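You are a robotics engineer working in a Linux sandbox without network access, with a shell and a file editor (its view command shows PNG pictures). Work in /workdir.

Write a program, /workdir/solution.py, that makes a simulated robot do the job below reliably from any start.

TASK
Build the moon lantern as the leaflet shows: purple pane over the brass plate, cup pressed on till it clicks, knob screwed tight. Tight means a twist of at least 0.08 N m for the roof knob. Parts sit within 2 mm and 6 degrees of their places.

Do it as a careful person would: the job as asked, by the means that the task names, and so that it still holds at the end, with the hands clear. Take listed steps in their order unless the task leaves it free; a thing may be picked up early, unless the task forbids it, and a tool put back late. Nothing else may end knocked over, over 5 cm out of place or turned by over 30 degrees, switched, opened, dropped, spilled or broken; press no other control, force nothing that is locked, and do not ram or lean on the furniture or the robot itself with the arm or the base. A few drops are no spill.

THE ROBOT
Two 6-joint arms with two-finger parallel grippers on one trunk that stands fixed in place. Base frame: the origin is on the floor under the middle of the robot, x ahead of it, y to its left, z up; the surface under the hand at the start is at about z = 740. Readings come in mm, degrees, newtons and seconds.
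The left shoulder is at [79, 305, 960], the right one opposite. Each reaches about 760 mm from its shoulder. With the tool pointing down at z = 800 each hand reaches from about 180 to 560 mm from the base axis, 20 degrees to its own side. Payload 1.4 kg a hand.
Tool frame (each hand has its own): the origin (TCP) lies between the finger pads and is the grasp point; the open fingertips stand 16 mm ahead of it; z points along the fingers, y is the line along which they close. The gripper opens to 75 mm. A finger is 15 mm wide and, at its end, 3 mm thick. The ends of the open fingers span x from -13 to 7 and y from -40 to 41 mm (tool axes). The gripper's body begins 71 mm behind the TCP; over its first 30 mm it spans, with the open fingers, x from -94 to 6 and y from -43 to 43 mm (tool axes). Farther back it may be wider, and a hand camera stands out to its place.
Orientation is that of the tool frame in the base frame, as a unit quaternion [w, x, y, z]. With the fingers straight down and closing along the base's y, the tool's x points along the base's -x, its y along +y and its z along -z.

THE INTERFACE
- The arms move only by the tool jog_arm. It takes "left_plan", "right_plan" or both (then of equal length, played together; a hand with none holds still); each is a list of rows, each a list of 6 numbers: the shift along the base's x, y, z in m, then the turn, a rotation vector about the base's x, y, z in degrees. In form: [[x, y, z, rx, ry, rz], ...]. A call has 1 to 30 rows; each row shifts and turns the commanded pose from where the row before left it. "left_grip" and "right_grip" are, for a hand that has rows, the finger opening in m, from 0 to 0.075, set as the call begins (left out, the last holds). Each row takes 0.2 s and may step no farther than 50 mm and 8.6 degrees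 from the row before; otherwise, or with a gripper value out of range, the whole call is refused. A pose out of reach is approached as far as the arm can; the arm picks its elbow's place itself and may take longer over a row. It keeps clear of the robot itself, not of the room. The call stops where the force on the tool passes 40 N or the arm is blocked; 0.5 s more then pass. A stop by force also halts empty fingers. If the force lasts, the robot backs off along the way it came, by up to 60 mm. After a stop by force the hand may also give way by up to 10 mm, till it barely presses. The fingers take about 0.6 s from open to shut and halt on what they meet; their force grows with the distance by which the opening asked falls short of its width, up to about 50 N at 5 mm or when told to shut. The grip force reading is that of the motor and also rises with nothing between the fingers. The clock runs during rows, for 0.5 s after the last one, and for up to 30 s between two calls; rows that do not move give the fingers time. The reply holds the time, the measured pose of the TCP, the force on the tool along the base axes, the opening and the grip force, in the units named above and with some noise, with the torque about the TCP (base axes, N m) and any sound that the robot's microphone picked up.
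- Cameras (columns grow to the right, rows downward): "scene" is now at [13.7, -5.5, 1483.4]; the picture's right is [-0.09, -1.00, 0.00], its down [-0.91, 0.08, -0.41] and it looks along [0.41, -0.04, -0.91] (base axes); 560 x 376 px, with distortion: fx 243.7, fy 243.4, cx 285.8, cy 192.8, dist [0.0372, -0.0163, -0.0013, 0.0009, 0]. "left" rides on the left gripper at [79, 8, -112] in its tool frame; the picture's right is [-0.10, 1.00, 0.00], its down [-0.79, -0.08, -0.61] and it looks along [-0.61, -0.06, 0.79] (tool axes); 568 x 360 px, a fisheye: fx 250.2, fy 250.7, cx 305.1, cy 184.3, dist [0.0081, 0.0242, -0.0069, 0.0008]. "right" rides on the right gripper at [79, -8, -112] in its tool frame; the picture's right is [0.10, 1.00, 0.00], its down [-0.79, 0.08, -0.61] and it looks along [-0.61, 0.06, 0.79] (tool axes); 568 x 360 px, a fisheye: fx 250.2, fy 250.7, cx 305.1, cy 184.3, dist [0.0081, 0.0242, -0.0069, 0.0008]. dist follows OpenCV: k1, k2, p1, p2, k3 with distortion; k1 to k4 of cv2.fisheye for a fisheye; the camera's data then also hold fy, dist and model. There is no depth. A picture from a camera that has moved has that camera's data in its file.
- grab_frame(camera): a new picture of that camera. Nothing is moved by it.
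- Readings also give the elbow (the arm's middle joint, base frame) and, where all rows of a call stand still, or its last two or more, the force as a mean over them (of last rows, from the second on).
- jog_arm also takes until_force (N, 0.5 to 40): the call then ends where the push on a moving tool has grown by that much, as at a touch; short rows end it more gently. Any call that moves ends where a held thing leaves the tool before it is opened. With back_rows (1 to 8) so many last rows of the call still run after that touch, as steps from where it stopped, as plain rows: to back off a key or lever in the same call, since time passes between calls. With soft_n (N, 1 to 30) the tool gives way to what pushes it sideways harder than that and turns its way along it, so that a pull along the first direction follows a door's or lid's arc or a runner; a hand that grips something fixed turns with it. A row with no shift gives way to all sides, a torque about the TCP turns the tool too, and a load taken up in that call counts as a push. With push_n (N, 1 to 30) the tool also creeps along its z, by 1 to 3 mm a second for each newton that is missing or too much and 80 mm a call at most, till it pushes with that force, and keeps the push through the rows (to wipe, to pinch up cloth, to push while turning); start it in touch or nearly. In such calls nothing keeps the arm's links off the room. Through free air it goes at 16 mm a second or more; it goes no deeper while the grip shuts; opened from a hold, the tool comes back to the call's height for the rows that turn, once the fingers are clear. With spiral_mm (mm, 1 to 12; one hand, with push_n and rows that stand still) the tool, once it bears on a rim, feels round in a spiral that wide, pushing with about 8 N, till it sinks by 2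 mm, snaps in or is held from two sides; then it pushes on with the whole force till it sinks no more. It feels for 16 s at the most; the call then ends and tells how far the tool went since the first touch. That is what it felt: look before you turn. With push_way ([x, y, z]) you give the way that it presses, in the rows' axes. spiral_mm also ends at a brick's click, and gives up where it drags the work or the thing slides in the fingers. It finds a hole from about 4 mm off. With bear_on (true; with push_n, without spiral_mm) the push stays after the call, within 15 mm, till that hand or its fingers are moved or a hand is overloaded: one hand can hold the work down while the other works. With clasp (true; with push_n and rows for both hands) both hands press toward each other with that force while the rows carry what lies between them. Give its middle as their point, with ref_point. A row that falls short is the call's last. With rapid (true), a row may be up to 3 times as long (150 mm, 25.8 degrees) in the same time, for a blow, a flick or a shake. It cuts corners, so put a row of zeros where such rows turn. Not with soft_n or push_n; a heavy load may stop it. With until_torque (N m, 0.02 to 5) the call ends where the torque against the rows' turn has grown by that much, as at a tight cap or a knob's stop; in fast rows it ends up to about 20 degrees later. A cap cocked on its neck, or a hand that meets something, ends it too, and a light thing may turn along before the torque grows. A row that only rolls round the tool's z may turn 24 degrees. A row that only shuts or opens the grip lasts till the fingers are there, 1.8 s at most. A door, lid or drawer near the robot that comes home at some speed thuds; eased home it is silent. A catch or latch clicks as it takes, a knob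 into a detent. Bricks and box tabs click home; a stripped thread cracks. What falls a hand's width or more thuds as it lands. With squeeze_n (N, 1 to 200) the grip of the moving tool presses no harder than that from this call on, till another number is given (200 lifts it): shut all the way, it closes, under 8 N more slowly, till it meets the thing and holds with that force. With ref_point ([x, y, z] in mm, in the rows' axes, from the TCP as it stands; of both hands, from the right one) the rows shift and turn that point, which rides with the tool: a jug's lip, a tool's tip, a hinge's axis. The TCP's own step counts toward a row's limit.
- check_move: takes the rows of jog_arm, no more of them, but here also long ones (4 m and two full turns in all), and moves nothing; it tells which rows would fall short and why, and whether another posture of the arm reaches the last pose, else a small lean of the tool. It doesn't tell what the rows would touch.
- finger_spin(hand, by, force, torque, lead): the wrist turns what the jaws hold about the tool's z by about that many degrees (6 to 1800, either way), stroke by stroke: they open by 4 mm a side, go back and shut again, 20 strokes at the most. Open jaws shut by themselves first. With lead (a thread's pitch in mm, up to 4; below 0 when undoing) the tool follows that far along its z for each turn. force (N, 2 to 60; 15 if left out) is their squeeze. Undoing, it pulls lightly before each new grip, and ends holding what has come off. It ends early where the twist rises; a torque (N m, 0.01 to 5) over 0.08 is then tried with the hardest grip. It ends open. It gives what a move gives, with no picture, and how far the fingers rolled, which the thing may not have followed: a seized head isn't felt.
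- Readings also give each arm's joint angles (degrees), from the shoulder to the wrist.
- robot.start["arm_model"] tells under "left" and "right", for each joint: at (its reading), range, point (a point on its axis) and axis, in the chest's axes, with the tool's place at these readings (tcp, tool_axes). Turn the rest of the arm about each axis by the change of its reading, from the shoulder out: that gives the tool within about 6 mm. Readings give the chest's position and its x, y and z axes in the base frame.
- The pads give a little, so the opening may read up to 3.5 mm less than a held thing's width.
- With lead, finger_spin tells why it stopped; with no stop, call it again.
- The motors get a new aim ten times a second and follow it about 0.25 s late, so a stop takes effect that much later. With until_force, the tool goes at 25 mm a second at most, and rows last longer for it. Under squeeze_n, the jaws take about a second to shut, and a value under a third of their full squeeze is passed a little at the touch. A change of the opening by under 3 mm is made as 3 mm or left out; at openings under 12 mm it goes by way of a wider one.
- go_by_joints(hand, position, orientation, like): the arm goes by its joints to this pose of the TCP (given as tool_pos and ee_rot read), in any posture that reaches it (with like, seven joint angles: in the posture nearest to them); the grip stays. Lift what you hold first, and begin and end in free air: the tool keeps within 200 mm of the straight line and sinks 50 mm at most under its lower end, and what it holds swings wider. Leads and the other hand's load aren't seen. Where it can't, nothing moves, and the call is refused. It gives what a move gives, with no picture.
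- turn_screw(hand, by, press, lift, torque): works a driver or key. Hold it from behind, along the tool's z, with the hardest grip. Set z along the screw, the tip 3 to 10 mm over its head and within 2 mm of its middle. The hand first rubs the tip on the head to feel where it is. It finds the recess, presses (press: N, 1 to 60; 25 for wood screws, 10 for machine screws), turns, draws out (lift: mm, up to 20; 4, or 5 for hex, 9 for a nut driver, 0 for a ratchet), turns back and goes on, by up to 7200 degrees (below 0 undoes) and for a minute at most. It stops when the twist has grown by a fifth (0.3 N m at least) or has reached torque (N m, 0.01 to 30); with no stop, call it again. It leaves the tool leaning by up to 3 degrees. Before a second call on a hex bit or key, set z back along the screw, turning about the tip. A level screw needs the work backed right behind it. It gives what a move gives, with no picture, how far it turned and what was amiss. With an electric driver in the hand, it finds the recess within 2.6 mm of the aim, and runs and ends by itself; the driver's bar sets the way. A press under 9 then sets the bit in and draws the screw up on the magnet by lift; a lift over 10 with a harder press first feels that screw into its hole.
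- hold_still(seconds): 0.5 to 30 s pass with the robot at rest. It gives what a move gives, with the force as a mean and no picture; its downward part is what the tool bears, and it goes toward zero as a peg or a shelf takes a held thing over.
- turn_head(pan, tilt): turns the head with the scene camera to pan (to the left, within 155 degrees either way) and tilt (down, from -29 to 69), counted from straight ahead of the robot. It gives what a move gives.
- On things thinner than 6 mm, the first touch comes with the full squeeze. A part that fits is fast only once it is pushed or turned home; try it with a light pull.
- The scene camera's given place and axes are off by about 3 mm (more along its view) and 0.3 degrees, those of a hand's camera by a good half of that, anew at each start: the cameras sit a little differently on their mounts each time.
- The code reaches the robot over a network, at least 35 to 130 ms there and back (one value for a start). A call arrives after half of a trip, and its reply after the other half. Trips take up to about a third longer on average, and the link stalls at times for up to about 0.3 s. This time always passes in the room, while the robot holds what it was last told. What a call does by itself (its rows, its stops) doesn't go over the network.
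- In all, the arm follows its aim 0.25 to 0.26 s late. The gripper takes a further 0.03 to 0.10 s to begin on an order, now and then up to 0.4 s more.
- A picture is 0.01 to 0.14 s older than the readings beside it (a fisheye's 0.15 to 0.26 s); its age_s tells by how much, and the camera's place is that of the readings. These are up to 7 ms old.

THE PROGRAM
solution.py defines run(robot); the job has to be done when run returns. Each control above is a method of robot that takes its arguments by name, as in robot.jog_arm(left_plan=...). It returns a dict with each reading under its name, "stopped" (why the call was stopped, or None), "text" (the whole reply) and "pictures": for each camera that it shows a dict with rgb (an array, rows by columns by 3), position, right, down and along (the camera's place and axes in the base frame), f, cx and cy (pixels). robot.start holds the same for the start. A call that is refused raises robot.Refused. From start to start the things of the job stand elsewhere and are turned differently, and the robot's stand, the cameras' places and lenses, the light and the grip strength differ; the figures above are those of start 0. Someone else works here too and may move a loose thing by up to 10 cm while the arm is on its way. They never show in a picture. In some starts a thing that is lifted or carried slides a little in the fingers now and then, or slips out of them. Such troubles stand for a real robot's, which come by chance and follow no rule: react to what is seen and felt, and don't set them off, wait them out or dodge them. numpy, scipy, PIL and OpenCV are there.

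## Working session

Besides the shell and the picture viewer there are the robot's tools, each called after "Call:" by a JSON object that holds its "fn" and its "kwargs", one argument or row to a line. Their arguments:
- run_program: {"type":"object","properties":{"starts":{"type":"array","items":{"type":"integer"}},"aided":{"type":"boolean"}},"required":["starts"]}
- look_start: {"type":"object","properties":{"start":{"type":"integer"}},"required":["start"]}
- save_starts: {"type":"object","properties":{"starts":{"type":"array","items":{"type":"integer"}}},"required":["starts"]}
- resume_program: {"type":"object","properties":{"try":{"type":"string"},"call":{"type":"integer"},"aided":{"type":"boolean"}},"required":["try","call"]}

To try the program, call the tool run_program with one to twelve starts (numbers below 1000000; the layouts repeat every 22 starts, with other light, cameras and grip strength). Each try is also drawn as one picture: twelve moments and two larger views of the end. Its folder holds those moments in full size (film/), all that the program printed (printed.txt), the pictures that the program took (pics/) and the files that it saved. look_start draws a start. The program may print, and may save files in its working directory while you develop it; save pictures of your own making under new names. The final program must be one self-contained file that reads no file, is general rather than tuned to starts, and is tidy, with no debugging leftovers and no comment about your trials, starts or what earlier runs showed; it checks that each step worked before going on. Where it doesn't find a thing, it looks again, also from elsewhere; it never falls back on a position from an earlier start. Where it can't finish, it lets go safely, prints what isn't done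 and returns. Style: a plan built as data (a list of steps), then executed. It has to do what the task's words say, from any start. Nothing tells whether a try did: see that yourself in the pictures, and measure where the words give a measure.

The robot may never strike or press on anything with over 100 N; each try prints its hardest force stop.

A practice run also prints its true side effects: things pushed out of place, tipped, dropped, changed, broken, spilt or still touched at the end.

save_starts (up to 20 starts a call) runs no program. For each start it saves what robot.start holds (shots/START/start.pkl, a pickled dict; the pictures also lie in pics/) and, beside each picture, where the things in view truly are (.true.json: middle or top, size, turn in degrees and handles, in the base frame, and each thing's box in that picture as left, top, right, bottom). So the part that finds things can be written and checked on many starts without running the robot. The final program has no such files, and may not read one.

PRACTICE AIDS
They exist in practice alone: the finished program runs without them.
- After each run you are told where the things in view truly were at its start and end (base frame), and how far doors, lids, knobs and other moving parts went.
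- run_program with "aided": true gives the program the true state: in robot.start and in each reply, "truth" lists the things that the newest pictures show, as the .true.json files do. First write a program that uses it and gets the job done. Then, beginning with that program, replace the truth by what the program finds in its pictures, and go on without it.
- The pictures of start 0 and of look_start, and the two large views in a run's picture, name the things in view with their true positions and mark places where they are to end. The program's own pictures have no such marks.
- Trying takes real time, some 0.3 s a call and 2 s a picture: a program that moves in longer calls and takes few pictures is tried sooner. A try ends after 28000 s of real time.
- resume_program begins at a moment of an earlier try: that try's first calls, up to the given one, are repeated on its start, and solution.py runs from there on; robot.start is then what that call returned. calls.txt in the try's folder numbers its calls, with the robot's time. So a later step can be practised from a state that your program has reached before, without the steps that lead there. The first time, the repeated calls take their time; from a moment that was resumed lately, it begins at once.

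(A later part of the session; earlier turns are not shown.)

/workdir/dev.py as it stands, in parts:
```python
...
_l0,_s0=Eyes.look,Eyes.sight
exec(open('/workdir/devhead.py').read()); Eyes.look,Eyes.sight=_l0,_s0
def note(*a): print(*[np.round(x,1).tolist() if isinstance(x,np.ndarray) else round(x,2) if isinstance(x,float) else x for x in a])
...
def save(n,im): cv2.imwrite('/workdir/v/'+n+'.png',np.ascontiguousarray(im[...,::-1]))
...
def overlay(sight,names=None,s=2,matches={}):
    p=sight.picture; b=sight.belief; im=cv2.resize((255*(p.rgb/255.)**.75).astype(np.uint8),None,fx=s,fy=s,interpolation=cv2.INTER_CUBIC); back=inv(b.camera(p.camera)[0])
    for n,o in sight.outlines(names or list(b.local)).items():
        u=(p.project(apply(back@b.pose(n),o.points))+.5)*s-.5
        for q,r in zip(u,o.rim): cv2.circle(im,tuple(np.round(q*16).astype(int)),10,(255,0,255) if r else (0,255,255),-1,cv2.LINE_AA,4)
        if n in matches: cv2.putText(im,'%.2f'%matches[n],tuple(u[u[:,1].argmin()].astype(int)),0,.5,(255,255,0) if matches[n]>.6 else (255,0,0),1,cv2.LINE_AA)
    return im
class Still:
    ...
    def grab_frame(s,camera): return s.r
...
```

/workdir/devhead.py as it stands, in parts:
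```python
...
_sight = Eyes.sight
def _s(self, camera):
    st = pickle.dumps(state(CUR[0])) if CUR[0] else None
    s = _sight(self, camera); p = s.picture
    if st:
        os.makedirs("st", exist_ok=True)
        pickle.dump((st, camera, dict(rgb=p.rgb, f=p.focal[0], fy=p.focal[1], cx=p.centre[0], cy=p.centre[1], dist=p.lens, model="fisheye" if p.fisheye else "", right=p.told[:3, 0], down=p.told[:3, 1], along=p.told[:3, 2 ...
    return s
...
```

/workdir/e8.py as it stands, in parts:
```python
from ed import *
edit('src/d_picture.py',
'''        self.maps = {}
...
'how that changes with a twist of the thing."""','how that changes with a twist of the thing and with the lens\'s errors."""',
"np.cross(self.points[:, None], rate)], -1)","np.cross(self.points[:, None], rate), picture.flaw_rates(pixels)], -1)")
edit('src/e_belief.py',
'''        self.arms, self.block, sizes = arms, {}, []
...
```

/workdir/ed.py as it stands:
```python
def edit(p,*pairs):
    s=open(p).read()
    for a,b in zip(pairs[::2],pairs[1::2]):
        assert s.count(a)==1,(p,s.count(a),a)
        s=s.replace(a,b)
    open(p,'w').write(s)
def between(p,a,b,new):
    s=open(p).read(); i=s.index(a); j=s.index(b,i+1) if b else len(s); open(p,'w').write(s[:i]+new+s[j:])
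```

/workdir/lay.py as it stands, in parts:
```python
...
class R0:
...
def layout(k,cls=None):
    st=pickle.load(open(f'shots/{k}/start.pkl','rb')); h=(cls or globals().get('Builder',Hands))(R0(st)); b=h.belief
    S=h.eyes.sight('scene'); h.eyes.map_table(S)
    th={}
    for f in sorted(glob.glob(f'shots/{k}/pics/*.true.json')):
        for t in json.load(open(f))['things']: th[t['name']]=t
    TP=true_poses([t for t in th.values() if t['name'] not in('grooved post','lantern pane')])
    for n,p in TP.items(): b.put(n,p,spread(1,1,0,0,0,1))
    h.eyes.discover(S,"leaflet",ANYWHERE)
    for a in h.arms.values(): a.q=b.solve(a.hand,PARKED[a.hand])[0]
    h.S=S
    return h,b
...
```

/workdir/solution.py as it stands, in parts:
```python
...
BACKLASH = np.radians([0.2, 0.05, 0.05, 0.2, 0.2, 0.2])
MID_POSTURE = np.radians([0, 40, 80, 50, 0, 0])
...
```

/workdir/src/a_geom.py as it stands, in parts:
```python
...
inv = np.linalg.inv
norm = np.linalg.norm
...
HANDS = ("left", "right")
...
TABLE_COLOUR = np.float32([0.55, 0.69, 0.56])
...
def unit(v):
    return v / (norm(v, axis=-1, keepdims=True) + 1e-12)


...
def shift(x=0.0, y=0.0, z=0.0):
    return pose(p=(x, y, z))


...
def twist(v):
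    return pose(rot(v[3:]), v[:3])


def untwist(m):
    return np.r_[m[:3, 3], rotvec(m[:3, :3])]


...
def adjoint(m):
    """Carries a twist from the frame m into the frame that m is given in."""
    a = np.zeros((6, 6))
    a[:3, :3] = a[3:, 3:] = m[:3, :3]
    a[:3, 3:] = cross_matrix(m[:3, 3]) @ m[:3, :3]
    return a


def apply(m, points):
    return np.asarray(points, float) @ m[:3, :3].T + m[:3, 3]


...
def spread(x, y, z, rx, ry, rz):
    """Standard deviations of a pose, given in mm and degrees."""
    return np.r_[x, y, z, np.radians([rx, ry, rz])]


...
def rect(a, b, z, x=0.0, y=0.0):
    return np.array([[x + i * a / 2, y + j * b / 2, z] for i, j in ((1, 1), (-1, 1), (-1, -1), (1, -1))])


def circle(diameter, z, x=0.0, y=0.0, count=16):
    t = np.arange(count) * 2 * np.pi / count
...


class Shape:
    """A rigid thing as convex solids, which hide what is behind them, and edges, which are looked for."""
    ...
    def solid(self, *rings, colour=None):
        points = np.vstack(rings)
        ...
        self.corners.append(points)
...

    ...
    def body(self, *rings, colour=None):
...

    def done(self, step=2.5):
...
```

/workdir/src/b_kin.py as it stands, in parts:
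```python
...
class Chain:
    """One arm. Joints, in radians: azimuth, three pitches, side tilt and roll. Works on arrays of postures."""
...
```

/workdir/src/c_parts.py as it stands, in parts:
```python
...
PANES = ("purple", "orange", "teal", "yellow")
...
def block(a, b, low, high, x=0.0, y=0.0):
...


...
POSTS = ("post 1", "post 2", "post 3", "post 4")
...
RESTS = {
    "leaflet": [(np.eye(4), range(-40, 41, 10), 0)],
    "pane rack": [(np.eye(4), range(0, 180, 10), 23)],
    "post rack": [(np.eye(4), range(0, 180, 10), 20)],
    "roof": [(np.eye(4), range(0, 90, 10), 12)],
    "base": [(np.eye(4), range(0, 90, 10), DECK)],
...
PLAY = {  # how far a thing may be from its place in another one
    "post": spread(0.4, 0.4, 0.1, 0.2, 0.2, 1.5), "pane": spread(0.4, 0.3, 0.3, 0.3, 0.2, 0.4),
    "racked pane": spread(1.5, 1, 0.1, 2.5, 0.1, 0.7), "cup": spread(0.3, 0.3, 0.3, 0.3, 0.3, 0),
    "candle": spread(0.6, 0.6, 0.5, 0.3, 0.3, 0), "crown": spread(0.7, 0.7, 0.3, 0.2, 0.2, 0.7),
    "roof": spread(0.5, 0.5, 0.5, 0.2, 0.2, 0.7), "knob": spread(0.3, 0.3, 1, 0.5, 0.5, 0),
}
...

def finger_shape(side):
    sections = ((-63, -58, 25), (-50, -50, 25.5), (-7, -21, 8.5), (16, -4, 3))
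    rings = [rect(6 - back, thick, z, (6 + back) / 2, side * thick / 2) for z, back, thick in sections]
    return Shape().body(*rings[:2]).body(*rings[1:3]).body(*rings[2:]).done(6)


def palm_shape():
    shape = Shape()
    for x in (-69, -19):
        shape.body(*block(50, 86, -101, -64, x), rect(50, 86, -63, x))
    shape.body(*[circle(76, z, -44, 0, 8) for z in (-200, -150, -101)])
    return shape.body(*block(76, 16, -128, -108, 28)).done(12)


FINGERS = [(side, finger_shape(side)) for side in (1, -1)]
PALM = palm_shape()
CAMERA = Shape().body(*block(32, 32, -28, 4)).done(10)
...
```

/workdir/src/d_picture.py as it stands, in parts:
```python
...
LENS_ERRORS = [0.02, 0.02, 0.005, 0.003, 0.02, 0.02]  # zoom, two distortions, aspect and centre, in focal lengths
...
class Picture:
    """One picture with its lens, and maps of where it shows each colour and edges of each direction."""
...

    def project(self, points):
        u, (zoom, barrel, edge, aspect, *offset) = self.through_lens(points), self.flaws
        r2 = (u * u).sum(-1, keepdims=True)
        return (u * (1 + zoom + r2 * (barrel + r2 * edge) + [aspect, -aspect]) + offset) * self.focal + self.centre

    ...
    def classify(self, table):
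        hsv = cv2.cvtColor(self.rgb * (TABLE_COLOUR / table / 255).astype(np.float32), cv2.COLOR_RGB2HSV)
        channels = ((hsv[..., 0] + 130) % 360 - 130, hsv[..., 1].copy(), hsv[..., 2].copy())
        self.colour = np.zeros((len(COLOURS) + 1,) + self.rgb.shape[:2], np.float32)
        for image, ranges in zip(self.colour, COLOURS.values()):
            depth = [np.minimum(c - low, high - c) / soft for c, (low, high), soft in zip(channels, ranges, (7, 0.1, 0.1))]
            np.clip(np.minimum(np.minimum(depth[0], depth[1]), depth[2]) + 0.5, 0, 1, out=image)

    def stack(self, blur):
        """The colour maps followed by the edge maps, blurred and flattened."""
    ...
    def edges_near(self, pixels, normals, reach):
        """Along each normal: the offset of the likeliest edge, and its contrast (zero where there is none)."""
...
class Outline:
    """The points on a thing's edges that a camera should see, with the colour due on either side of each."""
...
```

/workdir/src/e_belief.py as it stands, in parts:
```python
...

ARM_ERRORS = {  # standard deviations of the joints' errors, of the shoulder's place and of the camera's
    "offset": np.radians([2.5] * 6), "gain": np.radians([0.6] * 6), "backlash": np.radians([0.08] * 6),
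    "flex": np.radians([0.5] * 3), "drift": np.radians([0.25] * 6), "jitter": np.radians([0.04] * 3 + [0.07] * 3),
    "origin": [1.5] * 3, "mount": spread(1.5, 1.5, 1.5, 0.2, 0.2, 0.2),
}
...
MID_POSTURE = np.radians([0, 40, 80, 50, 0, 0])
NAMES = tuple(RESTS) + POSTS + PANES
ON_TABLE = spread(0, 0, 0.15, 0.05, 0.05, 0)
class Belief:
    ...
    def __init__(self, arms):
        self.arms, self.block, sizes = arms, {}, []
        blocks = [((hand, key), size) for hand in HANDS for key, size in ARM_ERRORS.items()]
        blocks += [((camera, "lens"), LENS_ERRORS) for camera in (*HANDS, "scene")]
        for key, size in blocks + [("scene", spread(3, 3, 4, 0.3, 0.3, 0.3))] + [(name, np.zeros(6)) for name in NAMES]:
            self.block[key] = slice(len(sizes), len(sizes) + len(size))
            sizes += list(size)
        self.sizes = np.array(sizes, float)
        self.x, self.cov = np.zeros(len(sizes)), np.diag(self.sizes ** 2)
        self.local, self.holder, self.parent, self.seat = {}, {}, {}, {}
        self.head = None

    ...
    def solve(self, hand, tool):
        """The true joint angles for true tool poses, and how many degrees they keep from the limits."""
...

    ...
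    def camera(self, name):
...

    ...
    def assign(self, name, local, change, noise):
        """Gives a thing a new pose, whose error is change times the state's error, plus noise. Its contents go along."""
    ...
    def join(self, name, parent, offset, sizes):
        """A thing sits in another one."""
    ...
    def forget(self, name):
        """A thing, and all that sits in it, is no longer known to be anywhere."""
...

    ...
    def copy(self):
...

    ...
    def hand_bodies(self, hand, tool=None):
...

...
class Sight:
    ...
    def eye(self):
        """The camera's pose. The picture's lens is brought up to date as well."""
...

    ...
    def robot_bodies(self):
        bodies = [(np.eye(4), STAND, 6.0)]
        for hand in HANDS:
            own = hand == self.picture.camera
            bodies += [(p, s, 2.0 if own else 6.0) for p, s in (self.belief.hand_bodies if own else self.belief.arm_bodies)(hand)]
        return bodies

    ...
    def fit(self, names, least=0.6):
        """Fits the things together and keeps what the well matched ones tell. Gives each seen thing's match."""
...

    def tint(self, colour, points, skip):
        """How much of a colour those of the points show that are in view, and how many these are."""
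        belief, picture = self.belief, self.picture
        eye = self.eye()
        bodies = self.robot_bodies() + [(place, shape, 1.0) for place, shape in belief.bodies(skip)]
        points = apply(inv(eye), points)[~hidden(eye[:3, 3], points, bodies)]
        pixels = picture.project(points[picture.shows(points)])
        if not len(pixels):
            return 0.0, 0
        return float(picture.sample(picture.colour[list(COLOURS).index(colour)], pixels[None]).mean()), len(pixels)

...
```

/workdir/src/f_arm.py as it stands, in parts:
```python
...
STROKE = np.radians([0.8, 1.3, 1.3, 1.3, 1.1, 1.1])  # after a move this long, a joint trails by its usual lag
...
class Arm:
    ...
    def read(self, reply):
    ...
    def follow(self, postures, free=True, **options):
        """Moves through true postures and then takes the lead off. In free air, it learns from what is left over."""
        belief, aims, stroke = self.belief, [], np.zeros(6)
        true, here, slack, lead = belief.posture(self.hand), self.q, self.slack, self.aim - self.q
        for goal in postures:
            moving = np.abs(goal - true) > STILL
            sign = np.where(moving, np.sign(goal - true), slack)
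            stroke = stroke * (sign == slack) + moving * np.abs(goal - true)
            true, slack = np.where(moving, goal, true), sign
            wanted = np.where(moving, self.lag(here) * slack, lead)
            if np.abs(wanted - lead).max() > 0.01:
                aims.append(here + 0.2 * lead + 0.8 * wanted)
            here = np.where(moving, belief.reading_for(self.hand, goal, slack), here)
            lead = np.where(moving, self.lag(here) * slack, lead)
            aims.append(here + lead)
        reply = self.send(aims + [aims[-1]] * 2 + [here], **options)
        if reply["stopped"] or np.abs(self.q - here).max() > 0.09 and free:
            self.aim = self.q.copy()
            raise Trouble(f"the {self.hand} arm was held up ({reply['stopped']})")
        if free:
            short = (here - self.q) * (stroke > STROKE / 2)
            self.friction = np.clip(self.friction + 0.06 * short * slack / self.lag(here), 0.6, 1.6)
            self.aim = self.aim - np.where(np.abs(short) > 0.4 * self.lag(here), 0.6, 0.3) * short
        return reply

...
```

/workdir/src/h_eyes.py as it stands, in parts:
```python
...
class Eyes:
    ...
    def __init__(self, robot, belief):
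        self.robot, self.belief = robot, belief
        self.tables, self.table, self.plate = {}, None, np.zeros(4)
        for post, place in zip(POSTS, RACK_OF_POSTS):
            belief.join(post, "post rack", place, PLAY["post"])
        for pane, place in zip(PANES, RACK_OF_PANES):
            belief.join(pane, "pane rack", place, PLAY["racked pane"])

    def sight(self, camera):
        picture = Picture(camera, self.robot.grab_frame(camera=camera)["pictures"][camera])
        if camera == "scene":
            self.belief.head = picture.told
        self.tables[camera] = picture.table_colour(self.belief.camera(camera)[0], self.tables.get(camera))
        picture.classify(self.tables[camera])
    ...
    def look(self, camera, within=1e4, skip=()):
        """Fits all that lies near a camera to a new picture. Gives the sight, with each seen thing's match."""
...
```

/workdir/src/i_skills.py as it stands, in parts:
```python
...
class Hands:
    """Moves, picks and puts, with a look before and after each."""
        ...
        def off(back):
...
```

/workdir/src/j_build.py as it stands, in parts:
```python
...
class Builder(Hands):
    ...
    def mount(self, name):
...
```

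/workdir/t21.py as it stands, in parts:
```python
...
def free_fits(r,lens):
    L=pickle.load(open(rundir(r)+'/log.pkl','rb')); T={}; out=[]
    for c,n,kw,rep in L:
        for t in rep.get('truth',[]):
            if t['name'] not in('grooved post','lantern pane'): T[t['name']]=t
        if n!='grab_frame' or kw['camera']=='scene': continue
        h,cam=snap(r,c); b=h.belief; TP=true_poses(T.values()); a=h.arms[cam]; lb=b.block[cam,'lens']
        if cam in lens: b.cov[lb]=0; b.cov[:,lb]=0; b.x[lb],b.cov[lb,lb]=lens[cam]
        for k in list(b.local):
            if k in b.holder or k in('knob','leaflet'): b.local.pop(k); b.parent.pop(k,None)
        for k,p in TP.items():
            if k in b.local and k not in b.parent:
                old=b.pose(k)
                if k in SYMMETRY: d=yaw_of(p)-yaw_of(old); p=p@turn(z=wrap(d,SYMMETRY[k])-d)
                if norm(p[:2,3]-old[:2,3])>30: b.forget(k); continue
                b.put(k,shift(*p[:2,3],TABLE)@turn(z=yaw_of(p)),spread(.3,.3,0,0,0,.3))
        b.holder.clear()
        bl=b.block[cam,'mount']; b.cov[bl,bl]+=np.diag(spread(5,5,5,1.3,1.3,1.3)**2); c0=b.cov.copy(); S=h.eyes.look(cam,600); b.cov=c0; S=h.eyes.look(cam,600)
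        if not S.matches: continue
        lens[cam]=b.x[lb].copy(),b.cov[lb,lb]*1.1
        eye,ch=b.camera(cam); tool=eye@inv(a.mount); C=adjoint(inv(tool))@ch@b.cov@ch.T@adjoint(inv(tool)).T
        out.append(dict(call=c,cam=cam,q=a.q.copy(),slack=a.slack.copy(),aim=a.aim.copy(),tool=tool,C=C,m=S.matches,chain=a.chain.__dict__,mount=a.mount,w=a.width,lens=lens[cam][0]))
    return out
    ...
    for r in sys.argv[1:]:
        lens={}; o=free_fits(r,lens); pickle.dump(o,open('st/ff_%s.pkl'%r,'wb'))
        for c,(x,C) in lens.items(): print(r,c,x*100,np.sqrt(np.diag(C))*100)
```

```bash
cd /workdir && mkdir -p bak && cp src/d_picture.py bak/d_lens.py && cp src/e_belief.py bak/e_lens.py && cat > e9.py <<'EOF'
from ed import *
import re
calls=[]
exec(open('e8.py').read().replace('from ed import *','').replace("edit('src","calls.append(('src").replace('''], -1)")\ncalls''','''], -1)"))\ncalls''').rstrip()+')')
for p,*pairs in calls:
    for a,b in list(zip(pairs[::2],pairs[1::2]))[::-1]:
        if 'ARM_ERRORS = ' in a or 'self.arms, self.block, sizes' in a: continue
        s=open(p).read()
        if a.endswith('self.focal + self.centre') or 'def project' in a:
            assert b in s,b
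        else: assert s.count(b)==1,b
        open(p,'w').write(s.replace(b,a,1))
edit('src/e_belief.py','''        blocks += [((camera, "lens"), LENS_ERRORS) for camera in (*HANDS, "scene")]\n''','')
EOF
python e9.py; sed -n 15,36p src/d_picture.py; grep -n "lens\|TERMS" src/e_belief.py
python - <<'EOF'
from ed import *
edit('/workdir/t21.py',"; lb=b.block[cam,'lens']\n        if cam in lens: b.cov[lb]=0; b.cov[:,lb]=0; b.x[lb],b.cov[lb,lb]=lens[cam]\n","\n","        lens[cam]=b.x[lb].copy(),b.cov[lb,lb]*1.1\n","",",lens=lens[cam][0]","","c0=b.cov.copy(); S=h.eyes.look(cam,600); b.cov=c0; S=h.eyes.look(cam,600)","c0=b.cov.copy()\n        for _ in range(3): b.cov=c0.copy(); S=h.eyes.look(cam,600)")
EOF
(python t21.py 028_start3 028_start1 &) ; python t21.py 028_start4 028_start2; sleep 15; ls -la st/ff*
```

```text
        self.lens, self.fisheye = np.asarray(data["dist"], float), data["model"] == "fisheye"
        left, _, right = np.linalg.svd(np.array([data["right"], data["down"], data["along"]]).T)
        self.told = pose(left @ right, data["position"])
        self.size = np.array(self.rgb.shape[1::-1])
        self.light = ((np.arange(256) / 255) ** 2.2).astype(np.float32)[self.rgb]
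        self.maps = {}

    def project(self, points):
        k = self.lens
        if self.fisheye:
            radius = np.hypot(points[..., 0], points[..., 1]) + 1e-9
            angle = np.arctan2(radius, points[..., 2])
            a2 = angle * angle
            scale = angle * (1 + a2 * (k[0] + a2 * (k[1] + a2 * (k[2] + a2 * k[3])))) / radius
            return points[..., :2] * scale[..., None] * self.focal + self.centre
        x, y = (np.clip(points[..., i] / np.maximum(points[..., 2], 1), -2, 2) for i in (0, 1))
        r2 = x * x + y * y
        scale = 1 + r2 * (k[0] + r2 * (k[1] + r2 * k[4]))
        return np.stack([x * scale + 2 * k[2] * x * y + k[3] * (r2 + 2 * x * x),
                         y * scale + k[2] * (r2 + 2 * y * y) + 2 * k[3] * x * y], -1) * self.focal + self.centre

    def shows(self, points):
-rw-r--r-- 1 agent agent 96265 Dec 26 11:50 st/ff_028_start1.pkl
-rw-r--r-- 1 agent agent 93082 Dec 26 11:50 st/ff_028_start2.pkl
-rw-r--r-- 1 agent agent 58378 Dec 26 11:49 st/ff_028_start3.pkl
-rw-r--r-- 1 agent agent 38166 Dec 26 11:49 st/ff_028_start4.pkl
```

```bash
cd /workdir && cat > t24.py <<'EOF'
# regression of free camera poses on arm error models (marginal likelihood)
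from dev import *
from scipy.optimize import minimize
RUNS=sys.argv[1:] or ['028_start1','028_start2','028_start3','028_start4']
def design(d,ch,q0):
    pts,ax,tool=ch.links(q0); A=adjoint(inv(tool)); J=A@np.vstack([np.cross(pts,ax).T,ax.T]); q=d['q']; R=np.pi/180; Z=np.zeros((3,3))
    lever=np.cross(ax[1],pts[1:4]-pts[4])[:,2]/400
    links=np.array([unit(pts[k+1]-pts[k]) for k in range(4)]).T
    M=adjoint(d['mount'])
    return dict(offset=J*R,gain=J*(q-MID_POSTURE)*R,backlash=J*d['slack']*R,flex=J[:,1:4]*lever*R,origin=A[:,:3],tilt=(A@adjoint(shift(*pts[0])))[:,3:5]*R,
        mount_xy=M[:,:2],mount_z=M[:,2:3],mount_r=M[:,3:]*R,links=A[:,:3]@links,sin=np.hstack([J*(np.sin(q-MID_POSTURE)-(q-MID_POSTURE)),J*(np.cos(q-MID_POSTURE)-1)])*R,
        sin2=np.hstack([J*np.sin(2*q),J*np.cos(2*q)])*R),J
D=[]
for r in RUNS:
    o=pickle.load(open('st/ff_%s.pkl'%r,'rb'))
    for cam in HANDS:
        ds=[d for d in o if d['cam']==cam and np.mean(list(d['m'].values()))>.72 and np.sqrt(np.trace(d['C'][:3,:3]))<1.3]
        if len(ds)<6: continue
        ch=Chain.__new__(Chain); ch.__dict__.update(ds[0]['chain']); off=np.median([ch.solve(d['tool'])[0]-d['q'] for d in ds],0)*.6; X=[];y=[];Js=[]
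        for d in ds:
            q0=d['q']-BACKLASH*d['slack']+off; x,J=design(d,ch,q0); X.append(x); Js.append(J); y.append(untwist(inv(ch.tool(q0))@d['tool'])+J@off)
        D.append((r,cam,ds,{k:np.vstack([x[k] for x in X]) for k in X[0]},np.concatenate(y),Js))
P=dict(offset=2.5,gain=.6,backlash=.08,flex=.5,origin=1.5,tilt=.05,mount_xy=1.5,mount_z=1.5,mount_r=.2,links=.3,sin=.3,sin2=.1,drift=.25,jit=.06,noise=1.5)
from scipy.linalg import block_diag,cho_factor,cho_solve
def K(d,P):
    r,cam,ds,X,y,Js=d; Q=np.array([x['q'] for x in ds]); dist=norm(Q[:,None]-Q[None],axis=2); JJ=np.vstack(Js); JJ=JJ@JJ.T*(np.pi/180)**2
    return sum(X[k]@X[k].T*P[k]**2 for k in X)+JJ*np.kron(P['drift']**2*np.exp(-dist/.8)+P['jit']**2*np.eye(len(ds)),np.ones((6,6)))+block_diag(*[x['C'] for x in ds])*P['noise']**2
def nll(P):
    t=0
    for d in D:
        c=cho_factor(K(d,P)); t+=.5*d[4]@cho_solve(c,d[4])+np.log(np.diag(c[0])).sum()
    return t
print([(d[0][-1],d[1],len(d[2])) for d in D],'nll',nll(P))
f=minimize(lambda v:nll(dict(zip(P,np.exp(v)))),np.log(list(P.values())),method='L-BFGS-B',options=dict(maxiter=25)); P=dict(zip(P,np.exp(f.x))); print(f.fun,{k:round(float(v),2) for k,v in P.items()})
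for d in D:
    a=np.linalg.solve(K(d,P),d[4]); print(d[0],d[1],*[k+str(np.round(P[k]**2*X.T@a,1).tolist()).replace(' ','') for k,X in d[3].items() if P[k]>.1 and k[:3]!='sin'])
EOF
time python t24.py
```

```text
[('1', 'left', 40), ('1', 'right', 9), ('2', 'left', 35), ('2', 'right', 13), ('3', 'left', 28), ('4', 'right', 12)] nll -1713.5248850212288
-1963.0115668834414 {'offset': 1.4, 'gain': 0.02, 'backlash': 0.15, 'flex': 0.26, 'origin': 5.48, 'tilt': 0.69, 'mount_xy': 1.47, 'mount_z': 5.22, 'mount_r': 0.09, 'links': 0.17, 'sin': 0.03, 'sin2': 0.01, 'drift': 0.08, 'jit': 0.05, 'noise': 0.98}
028_start1 left offset[0.3,0.4,0.3,-0.8,1.4,0.3] backlash[0.2,0.0,0.0,0.2,0.1,0.1] flex[0.2,0.0,0.1] origin[-2.2,1.8,-1.6] tilt[0.2,-0.9] mount_xy[-0.5,0.6] mount_z[-6.3] links[-0.0,0.0,-0.0,-0.0]
028_start1 right offset[0.3,0.1,-0.0,-2.2,0.3,1.1] backlash[0.1,0.0,0.0,0.2,0.1,0.1] flex[0.1,0.0,-0.0] origin[-6.3,1.9,-2.3] tilt[-0.7,-0.5] mount_xy[0.4,-0.6] mount_z[-8.3] links[-0.0,0.0,-0.0,-0.0]
028_start2 left offset[0.7,0.3,-0.0,-2.7,1.9,-0.4] backlash[0.2,0.1,0.0,0.2,0.1,0.2] flex[0.2,-0.0,0.0] origin[-11.6,1.4,0.0] tilt[0.1,-0.7] mount_xy[2.3,2.0] mount_z[-2.6] links[-0.0,0.0,-0.1,-0.0]
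028_start2 right offset[-0.7,-0.2,0.8,-0.9,-3.7,0.9] backlash[0.2,0.0,0.1,0.2,0.0,0.1] flex[0.1,0.0,-0.0] origin[-0.6,-5.7,-0.4] tilt[-0.2,-0.7] mount_xy[1.0,0.6] mount_z[-4.7] links[-0.0,0.0,-0.0,-0.0]
028_start3 left offset[0.5,1.0,-0.1,-3.2,0.9,1.0] backlash[0.2,0.1,0.1,0.2,0.2,0.2] flex[0.2,0.0,0.0] origin[-15.0,1.2,1.1] tilt[0.2,-1.1] mount_xy[-0.2,0.8] mount_z[-0.0] links[-0.0,-0.0,-0.0,-0.0]
028_start4 right offset[0.2,0.3,1.2,-0.7,1.6,-3.4] backlash[0.2,0.1,0.1,0.2,0.2,0.2] flex[0.2,0.0,0.0] origin[-1.4,5.2,-0.2] tilt[0.3,-1.2] mount_xy[1.0,0.6] mount_z[-1.6] links[0.0,0.0,0.0,-0.0]
real	0m4.918s
user	0m4.391s
sys	0m0.520s
```

```bash
cd /workdir && python - <<'EOF'
from dev import *
from lay import R0
ims=[]
for k in (0,1,2,3,4,5):
    st=pickle.load(open(f'shots/{k}/start.pkl','rb')); h=Hands(R0(st)); b=h.belief
    S=h.eyes.sight('left'); p=S.picture; s=4; im=cv2.resize((255*(p.rgb/255.)**.6).astype(np.uint8),None,fx=s,fy=s,interpolation=cv2.INTER_CUBIC); back=inv(b.camera('left')[0])
    for place,shape in b.hand_bodies('left')[:2]:
        sh=shape; o=Outline(p,finger_shape(1 if (inv(b.tool('left'))@place)[1,3]>0 else -1).done(2),back@place,[])
        for q in (p.project(apply(back@place,o.points))+.5)*s-.5: cv2.circle(im,tuple(np.round(q*16).astype(int)),14,(255,0,255),-1,cv2.LINE_AA,4)
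    im=im[135*s:250*s,215*s:415*s].copy(); cv2.putText(im,str(k),(3,25),0,.9,(0,255,0),2); ims.append(im)
save('a',np.vstack([np.hstack(ims[i:i+2]) for i in (0,2,4)]))
EOF
```

```text
(no output)
```

View /workdir/v/a.png

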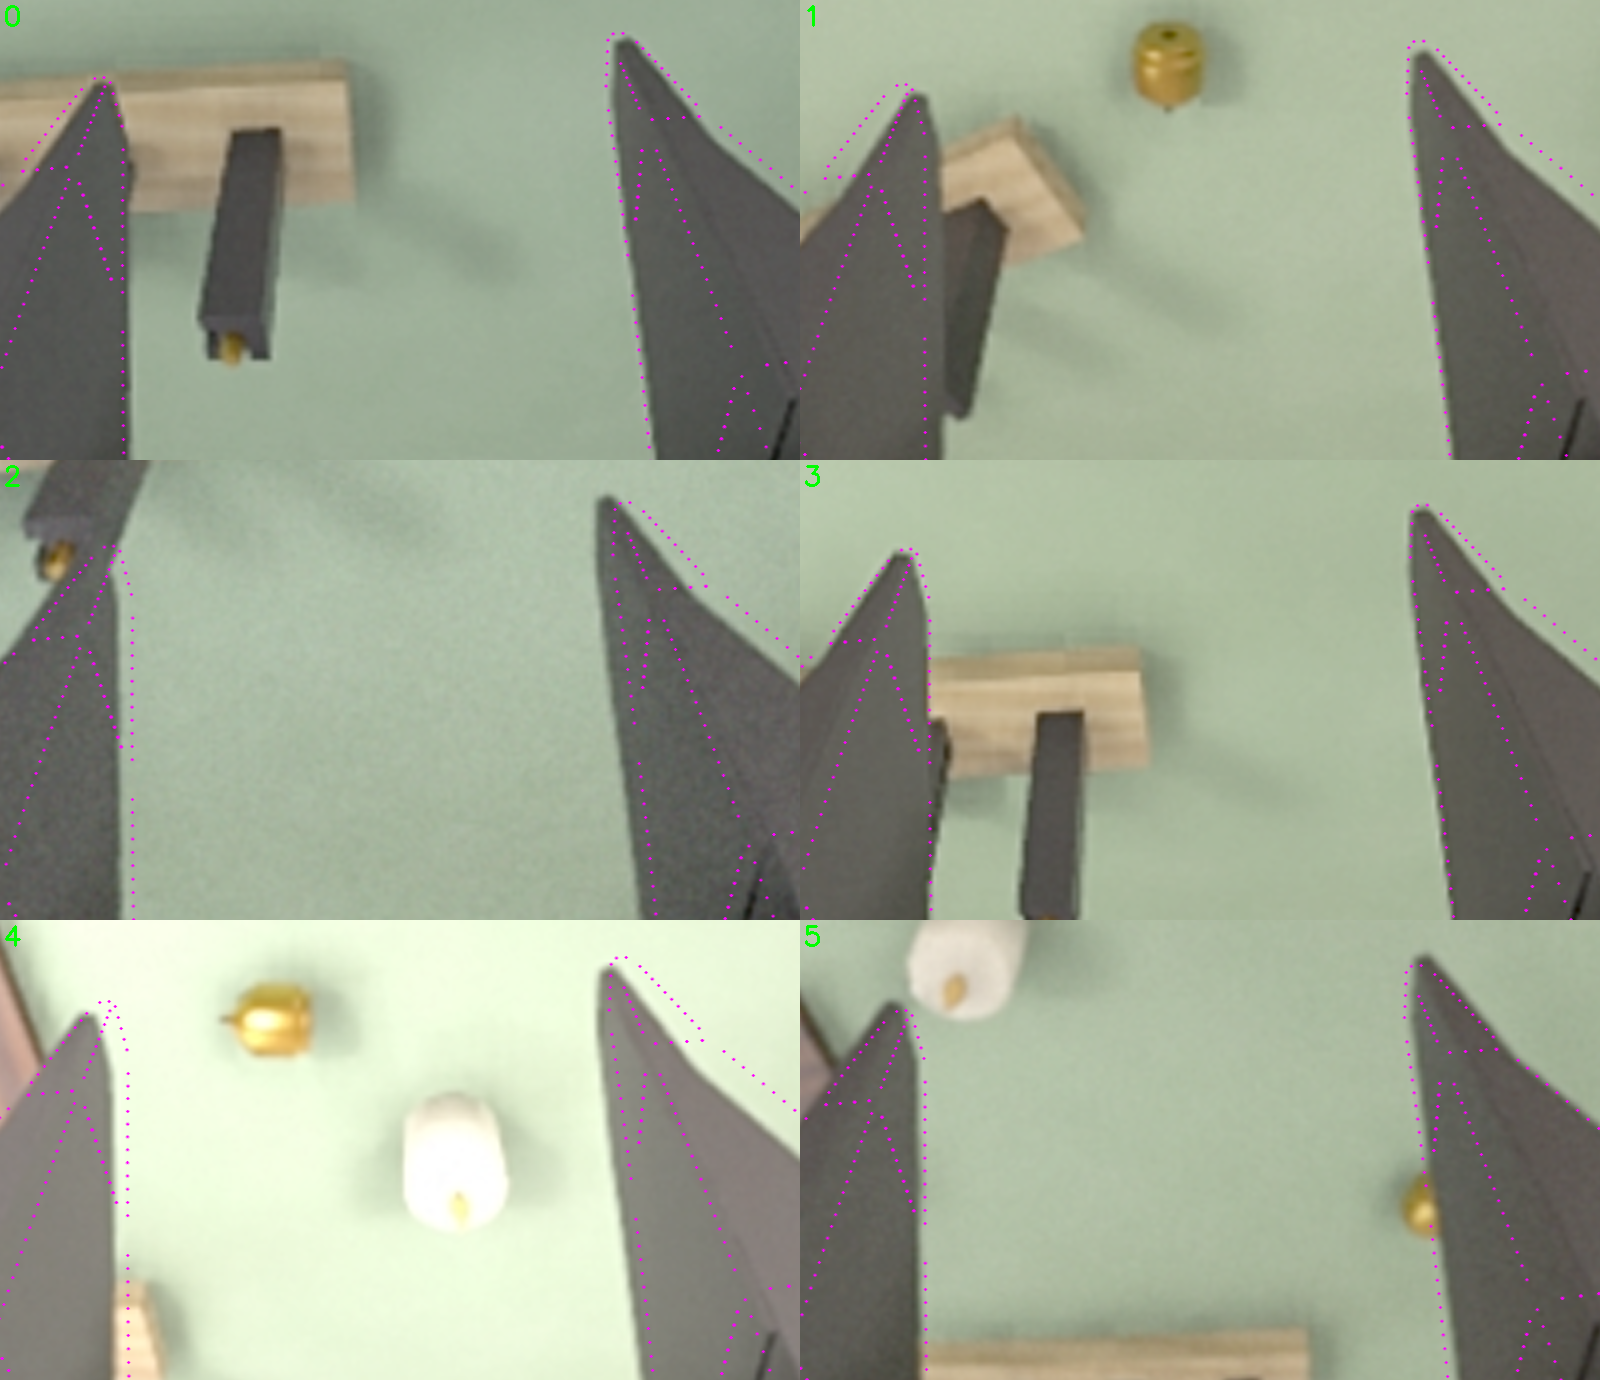

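```bash
cd /workdir && cat > t25.py <<'EOF'
from dev import *
from lay import R0
from scipy.optimize import least_squares
# silhouette of the open fingers as polylines: outer edge (x=6), inner back edge, tip
ZS=np.array([15,11,7,3,-1,-5,-9,-14,-20,-28,-36.])
def curves(p):
    th,bk,tip=p[:len(ZS)],p[len(ZS):-1],p[-1]; z=np.linspace(14,-36,51); out=[]
    for s in(1,-1):
        out.append(np.c_[6+0*z,s*(37.5+np.interp(-z,-ZS,th)),z]); out.append(np.c_[np.interp(-z,-ZS,bk),s*37.5+0*z,z]); out.append(np.c_[np.full(3,6.),s*np.array([38.3,38.8,39.3]),np.full(3,tip)])
    return out
p=np.r_[np.interp(-ZS,[-16,7,50],[2.5,7.5,24.5]),np.interp(-ZS,[-16,7,50],[-4,-21,-50]),15.5]
PIC=[]
for k in range(22):
    st=pickle.load(open(f'shots/{k}/start.pkl','rb')); h=Hands(R0(st))
    for c in HANDS: PIC.append([h.eyes.sight(c).picture,h.arms[c].mount,np.zeros(6)])
SZ=spread(2,2,3,.2,.2,.2)
def pix(P,p,v):
    cs=[P[0].project(apply(inv(P[1]@twist(v)),c)) for c in curves(p)]; return np.vstack(cs),np.vstack([unit(np.gradient(c,axis=0))[:,::-1]*[1,-1] for c in cs])
for it,reach in enumerate((6,5,4,3,2,2,1.5,1.5)):
    N=np.eye(len(p))*1e-2; g=np.zeros(len(p)); res=[]; keep=[]
    for P in PIC:
        u,n=pix(P,p,P[2]); off,con=P[0].edges_near(u,n,reach); w=(con>.15)/(1+(off/(reach/3))**2)**2/.3**2*.2
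        Jv=np.stack([((pix(P,p,P[2]+e*SZ*.01)[0]-u)*n).sum(1)/.01 for e in np.eye(6)],1); Jp=np.stack([((pix(P,p+e*.01,P[2])[0]-u)*n).sum(1)/.01 for e in np.eye(len(p))],1)
        A=inv(Jv.T@(Jv*w[:,None])+np.eye(6)); B=Jv.T@(Jp*w[:,None]); gv=Jv.T@(w*off)-P[2]/SZ; keep.append((A,B,gv))
        N+=Jp.T@(Jp*w[:,None])-B.T@A@B; g+=Jp.T@(w*off)-B.T@A@gv; res.append(np.median(np.abs(off[con>.15])))
    dp=np.linalg.solve(N,g)*(it>1); p+=dp
    for P,(A,B,gv) in zip(PIC,keep): P[2]+=A@(gv-B@dp)*SZ
    print(it,np.round([np.median(res),max(res)],2))
print(ZS,p[:len(ZS)],p[len(ZS):-1],p[-1],sep='\n'); V=np.array([P[2]*[1,1,1,57,57,57] for P in PIC]); print(V.mean(0),V.std(0)); print(V[2:10])
pickle.dump(V,open('st/mounts.pkl','wb'))
EOF
python t25.py
```

```text
0 [1.87 4.84]
1 [0.48 1.77]
2 [0.39 0.76]
3 [0.17 1.48]
4 [0.11 0.43]
5 [0.11 0.39]
6 [0.11 0.34]
7 [0.1  0.26]
[ 15.  11.   7.   3.  -1.  -5.  -9. -14. -20. -28. -36.]
[ 0.97  2.46  3.12  3.83  4.54  5.24  5.9   7.    9.5  12.82 16.15]
[ -7.81 -11.33 -14.8  -18.57 -21.32 -23.79 -26.36 -29.49 -33.34 -38.14 -44.39]
13.198730022678753
[ 0.38  1.21  1.41 -0.01  0.04  0.03] [1.08 1.19 2.28 0.07 0.06 0.12]
[[-0.2  -0.13  1.06  0.01 -0.    0.08]
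 [ 0.82  0.19  0.2  -0.02  0.03 -0.03]
 [ 2.35  2.31  0.2  -0.05  0.16  0.18]
 [ 1.57  2.62 -3.1   0.01  0.09  0.01]
 [ 0.5   0.68  1.52 -0.07  0.05  0.05]
 [-0.2   0.48  3.63  0.09 -0.08 -0.29]
 [ 2.11 -0.31  1.86 -0.02  0.11  0.21]
 [ 0.87  0.4  -0.58 -0.03  0.03 -0.1 ]]
```

```bash
cd /workdir && python - <<'EOF'
from ed import *
edit('t25.py',"(6,5,4,3,2,2,1.5,1.5)","(6,5,4,3,2,2,1.5,1.5,2,2,1.5,1.5,1.5)","    print(it,","    if 3<it<11:\n        m=np.mean([P[2] for P in PIC],0)\n        for P in PIC: P[2]-=m*.6\n        u=1\n    print(it,","dp=np.linalg.solve(N,g)*(it>1)","dp=np.linalg.solve(N,g)*(it>1) if it<4 else np.linalg.solve(N0,g0)","        N+=Jp.T","        N0+=Jp.T@(Jp*w[:,None]); g0+=Jp.T@(w*off)\n        N+=Jp.T","    N=np.eye(len(p))*1e-2;","    N0=np.eye(len(p))*1e-2; g0=np.zeros(len(p)); N=np.eye(len(p))*1e-2;")
EOF
python t25.py | tail -14
```

```text
12 [0.19 0.5 ]
[ 15.  11.   7.   3.  -1.  -5.  -9. -14. -20. -28. -36.]
[ 2.88  3.61  4.31  5.02  5.73  6.42  7.11  8.75 11.29 14.61 17.96]
[ -7.65 -11.03 -14.58 -18.18 -20.81 -23.26 -25.96 -28.99 -32.48 -36.95 -44.2 ]
16.108002111458255
[ 0.33 -0.18  0.87 -0.01  0.02  0.04] [1.14 1.18 2.26 0.07 0.05 0.09]
[[-1.19 -1.15 -3.48 -0.09 -0.09 -0.02]
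 [ 0.81 -1.25  0.09  0.01  0.08  0.03]
 [ 2.4   1.05 -0.57 -0.02  0.04  0.05]
 [ 1.62  1.4  -3.86  0.03  0.04 -0.01]
 [-0.12 -0.52 -1.15 -0.06 -0.03  0.01]
 [-0.29 -0.88  3.75  0.15 -0.02 -0.14]
 [ 2.19 -1.74  1.66  0.01  0.03  0.11]
 [ 0.89 -1.07 -0.56 -0.    0.04 -0.03]]
```

```bash
cd /workdir && cat > e10.py <<'EOF'
from ed import *
between('src/c_parts.py','def finger_shape(side):','def palm_shape','''def finger_shape(*sides, apart=0.0):
    shape = Shape()
    sections = ((-63, -58, 25), (-50, -51.5, 23.8), (-10.5, -26.9, 7.3), (2, -19, 5.2), (16, -6.9, 2.7))
    for side in sides:
        rings = [rect(6 - back, thick, z, (6 + back) / 2, side * (thick + apart) / 2) for z, back, thick in sections]
        shape.body(*rings[1:3], colour="black").body(*rings[2:], colour="black").solid(*rings[:2])
    return shape


''')
edit('src/c_parts.py','FINGERS = [(side, finger_shape(side)) for side in (1, -1)]\n','FINGERS = [(side, finger_shape(side).done(6)) for side in (1, -1)]\nSHAPES["jaws"] = finger_shape(1, -1, apart=75).done(1.5)\n')
edit('src/e_belief.py','NAMES = tuple(RESTS) + POSTS + PANES','NAMES = (*RESTS, *POSTS, *PANES, "jaws")',
'''        for hand in HANDS:
            own = hand == self.picture.camera
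''','''        for hand in HANDS * ("jaws" not in self.belief.local):
            own = hand == self.picture.camera
''',
'''    def tint(self''','''    def fit_jaws(self):
        """The wide open fingers tell how a hand's camera sits on its mount."""
        self.belief.holder["jaws"] = self.picture.camera
        self.belief.assign("jaws", np.eye(4), np.zeros((6, len(self.belief.x))), 0)
        note("jaws", self.fit(["jaws"], 0.3), self.belief.x[self.belief.block[self.picture.camera, "mount"]] * [1, 1, 1, 57, 57, 57]) if 1 else  #D
        self.fit(["jaws"], 0.3)
        self.belief.forget("jaws")

    def tint(self'''.replace('''        note("jaws", self.fit(["jaws"], 0.3), self.belief.x[self.belief.block[self.picture.camera, "mount"]] * [1, 1, 1, 57, 57, 57]) if 1 else  #D\n''',''),
'''"offset": np.radians([2.5] * 6), "gain": np.radians([0.6] * 6), "backlash": np.radians([0.08] * 6),''','''"offset": np.radians([2.5] * 6), "gain": np.radians([0.6] * 6), "backlash": np.radians([0.15] * 6),''',
'''"origin": [1.5] * 3, "mount": spread(1.5, 1.5, 1.5, 0.2, 0.2, 0.2),''','''"origin": [7.0] * 3, "mount": spread(1.2, 1.2, 2.4, 0.17, 0.17, 0.17),''')
edit('src/d_picture.py','''        hsv = cv2.cvtColor(self.rgb * (TABLE_COLOUR / table / 255).astype(np.float32), cv2.COLOR_RGB2HSV)
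''','''        gains = (TABLE_COLOUR / table / 255).astype(np.float32)
        balanced = self.rgb * gains
        glare = np.clip((self.rgb.min(2, keepdims=True) - np.float32(225)) / 25, 0, 1)
        hsv = cv2.cvtColor(balanced + glare * (balanced.max(2, keepdims=True) - balanced), cv2.COLOR_RGB2HSV)
''')
edit('src/f_arm.py','''        if free:
            short =''','''        self.slack = np.where(stroke > STROKE / 2, slack, self.slack)
        if free:
            short =''')
edit('src/h_eyes.py','''            belief.join(pane, "pane rack", place, PLAY["racked pane"])

    def sight(self, camera):
        picture = Picture(camera, self.robot.grab_frame(camera=camera)["pictures"][camera])
''','''            belief.join(pane, "pane rack", place, PLAY["racked pane"])
        for hand in HANDS:
            self.sight(hand, robot.start).fit_jaws()

    def sight(self, camera, reply=None):
        picture = Picture(camera, (reply or self.robot.grab_frame(camera=camera))["pictures"][camera])
''')
edit('devhead.py','def _s(self, camera):\n','def _s(self, camera, reply=None):\n    if reply: return _sight(self, camera, reply)\n')
EOF
python e10.py && python - <<'EOF'
from dev import *
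from lay import R0
V=pickle.load(open('st/mounts.pkl','rb')); D=[]
for k in range(22):
    st=pickle.load(open(f'shots/{k}/start.pkl','rb')); h=Hands(R0(st)); b=h.belief
    for i,c in enumerate(HANDS): D.append(b.x[b.block[c,'mount']]*[1,1,1,57,57,57]-V[2*k+i])
D=np.array(D); print(D.mean(0),D.std(0),np.abs(D).max(0),np.sqrt(np.diag(b.cov)[b.block[c,'mount']])); print(np.where(np.abs(D[:,:3]).max(1)>1.3),D[np.abs(D[:,:3]).max(1)>1.3])
EOF
```

```text
[ 0.07  0.02  0.18  0.01  0.01 -0.04] [0.25 0.32 1.09 0.06 0.04 0.07] [1.11 1.27 4.84 0.13 0.11 0.2 ] [0.45 0.41 0.47 0.   0.   0.  ]
(array([ 5,  6, 13, 19]),) [[-0.31 -1.27  3.38 -0.02  0.02 -0.04]
 [ 0.59  0.02  2.26  0.06  0.04 -0.03]
 [ 0.15 -0.76  2.4  -0.07  0.11  0.2 ]
 [ 1.11  0.59 -4.84 -0.05  0.07 -0.1 ]]
```

```bash
cd /workdir && python - <<'EOF'
from dev import *
from lay import R0
ims=[]
for i in (5,6,13,19):
    k,c=i//2,HANDS[i%2]
    st=pickle.load(open(f'shots/{k}/start.pkl','rb')); h=Hands(R0(st)); b=h.belief
    S=h.eyes.sight(c); b.holder['jaws']=c; b.assign('jaws',np.eye(4),np.zeros((6,len(b.x))),0); print(k,c,b.x[b.block[c,'mount']]); im=overlay(S,['jaws'],4,S.fit(['jaws']))
    x0=215 if c=='left' else 195
    ims.append(im[135*4:270*4,x0*4:(x0+200)*4])
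save('a',np.vstack([np.hstack(ims[i:i+2]) for i in (0,2)]))
EOF
```

```text
2 right [ 1.31  0.13 -0.48  0.    0.   -0.  ]
3 left [ 0.47 -0.5   1.12 -0.    0.   -0.  ]
6 right [ 1.51 -0.56  1.5   0.    0.    0.  ]
9 right [ 3.38 -1.84  1.16  0.    0.   -0.  ]
```

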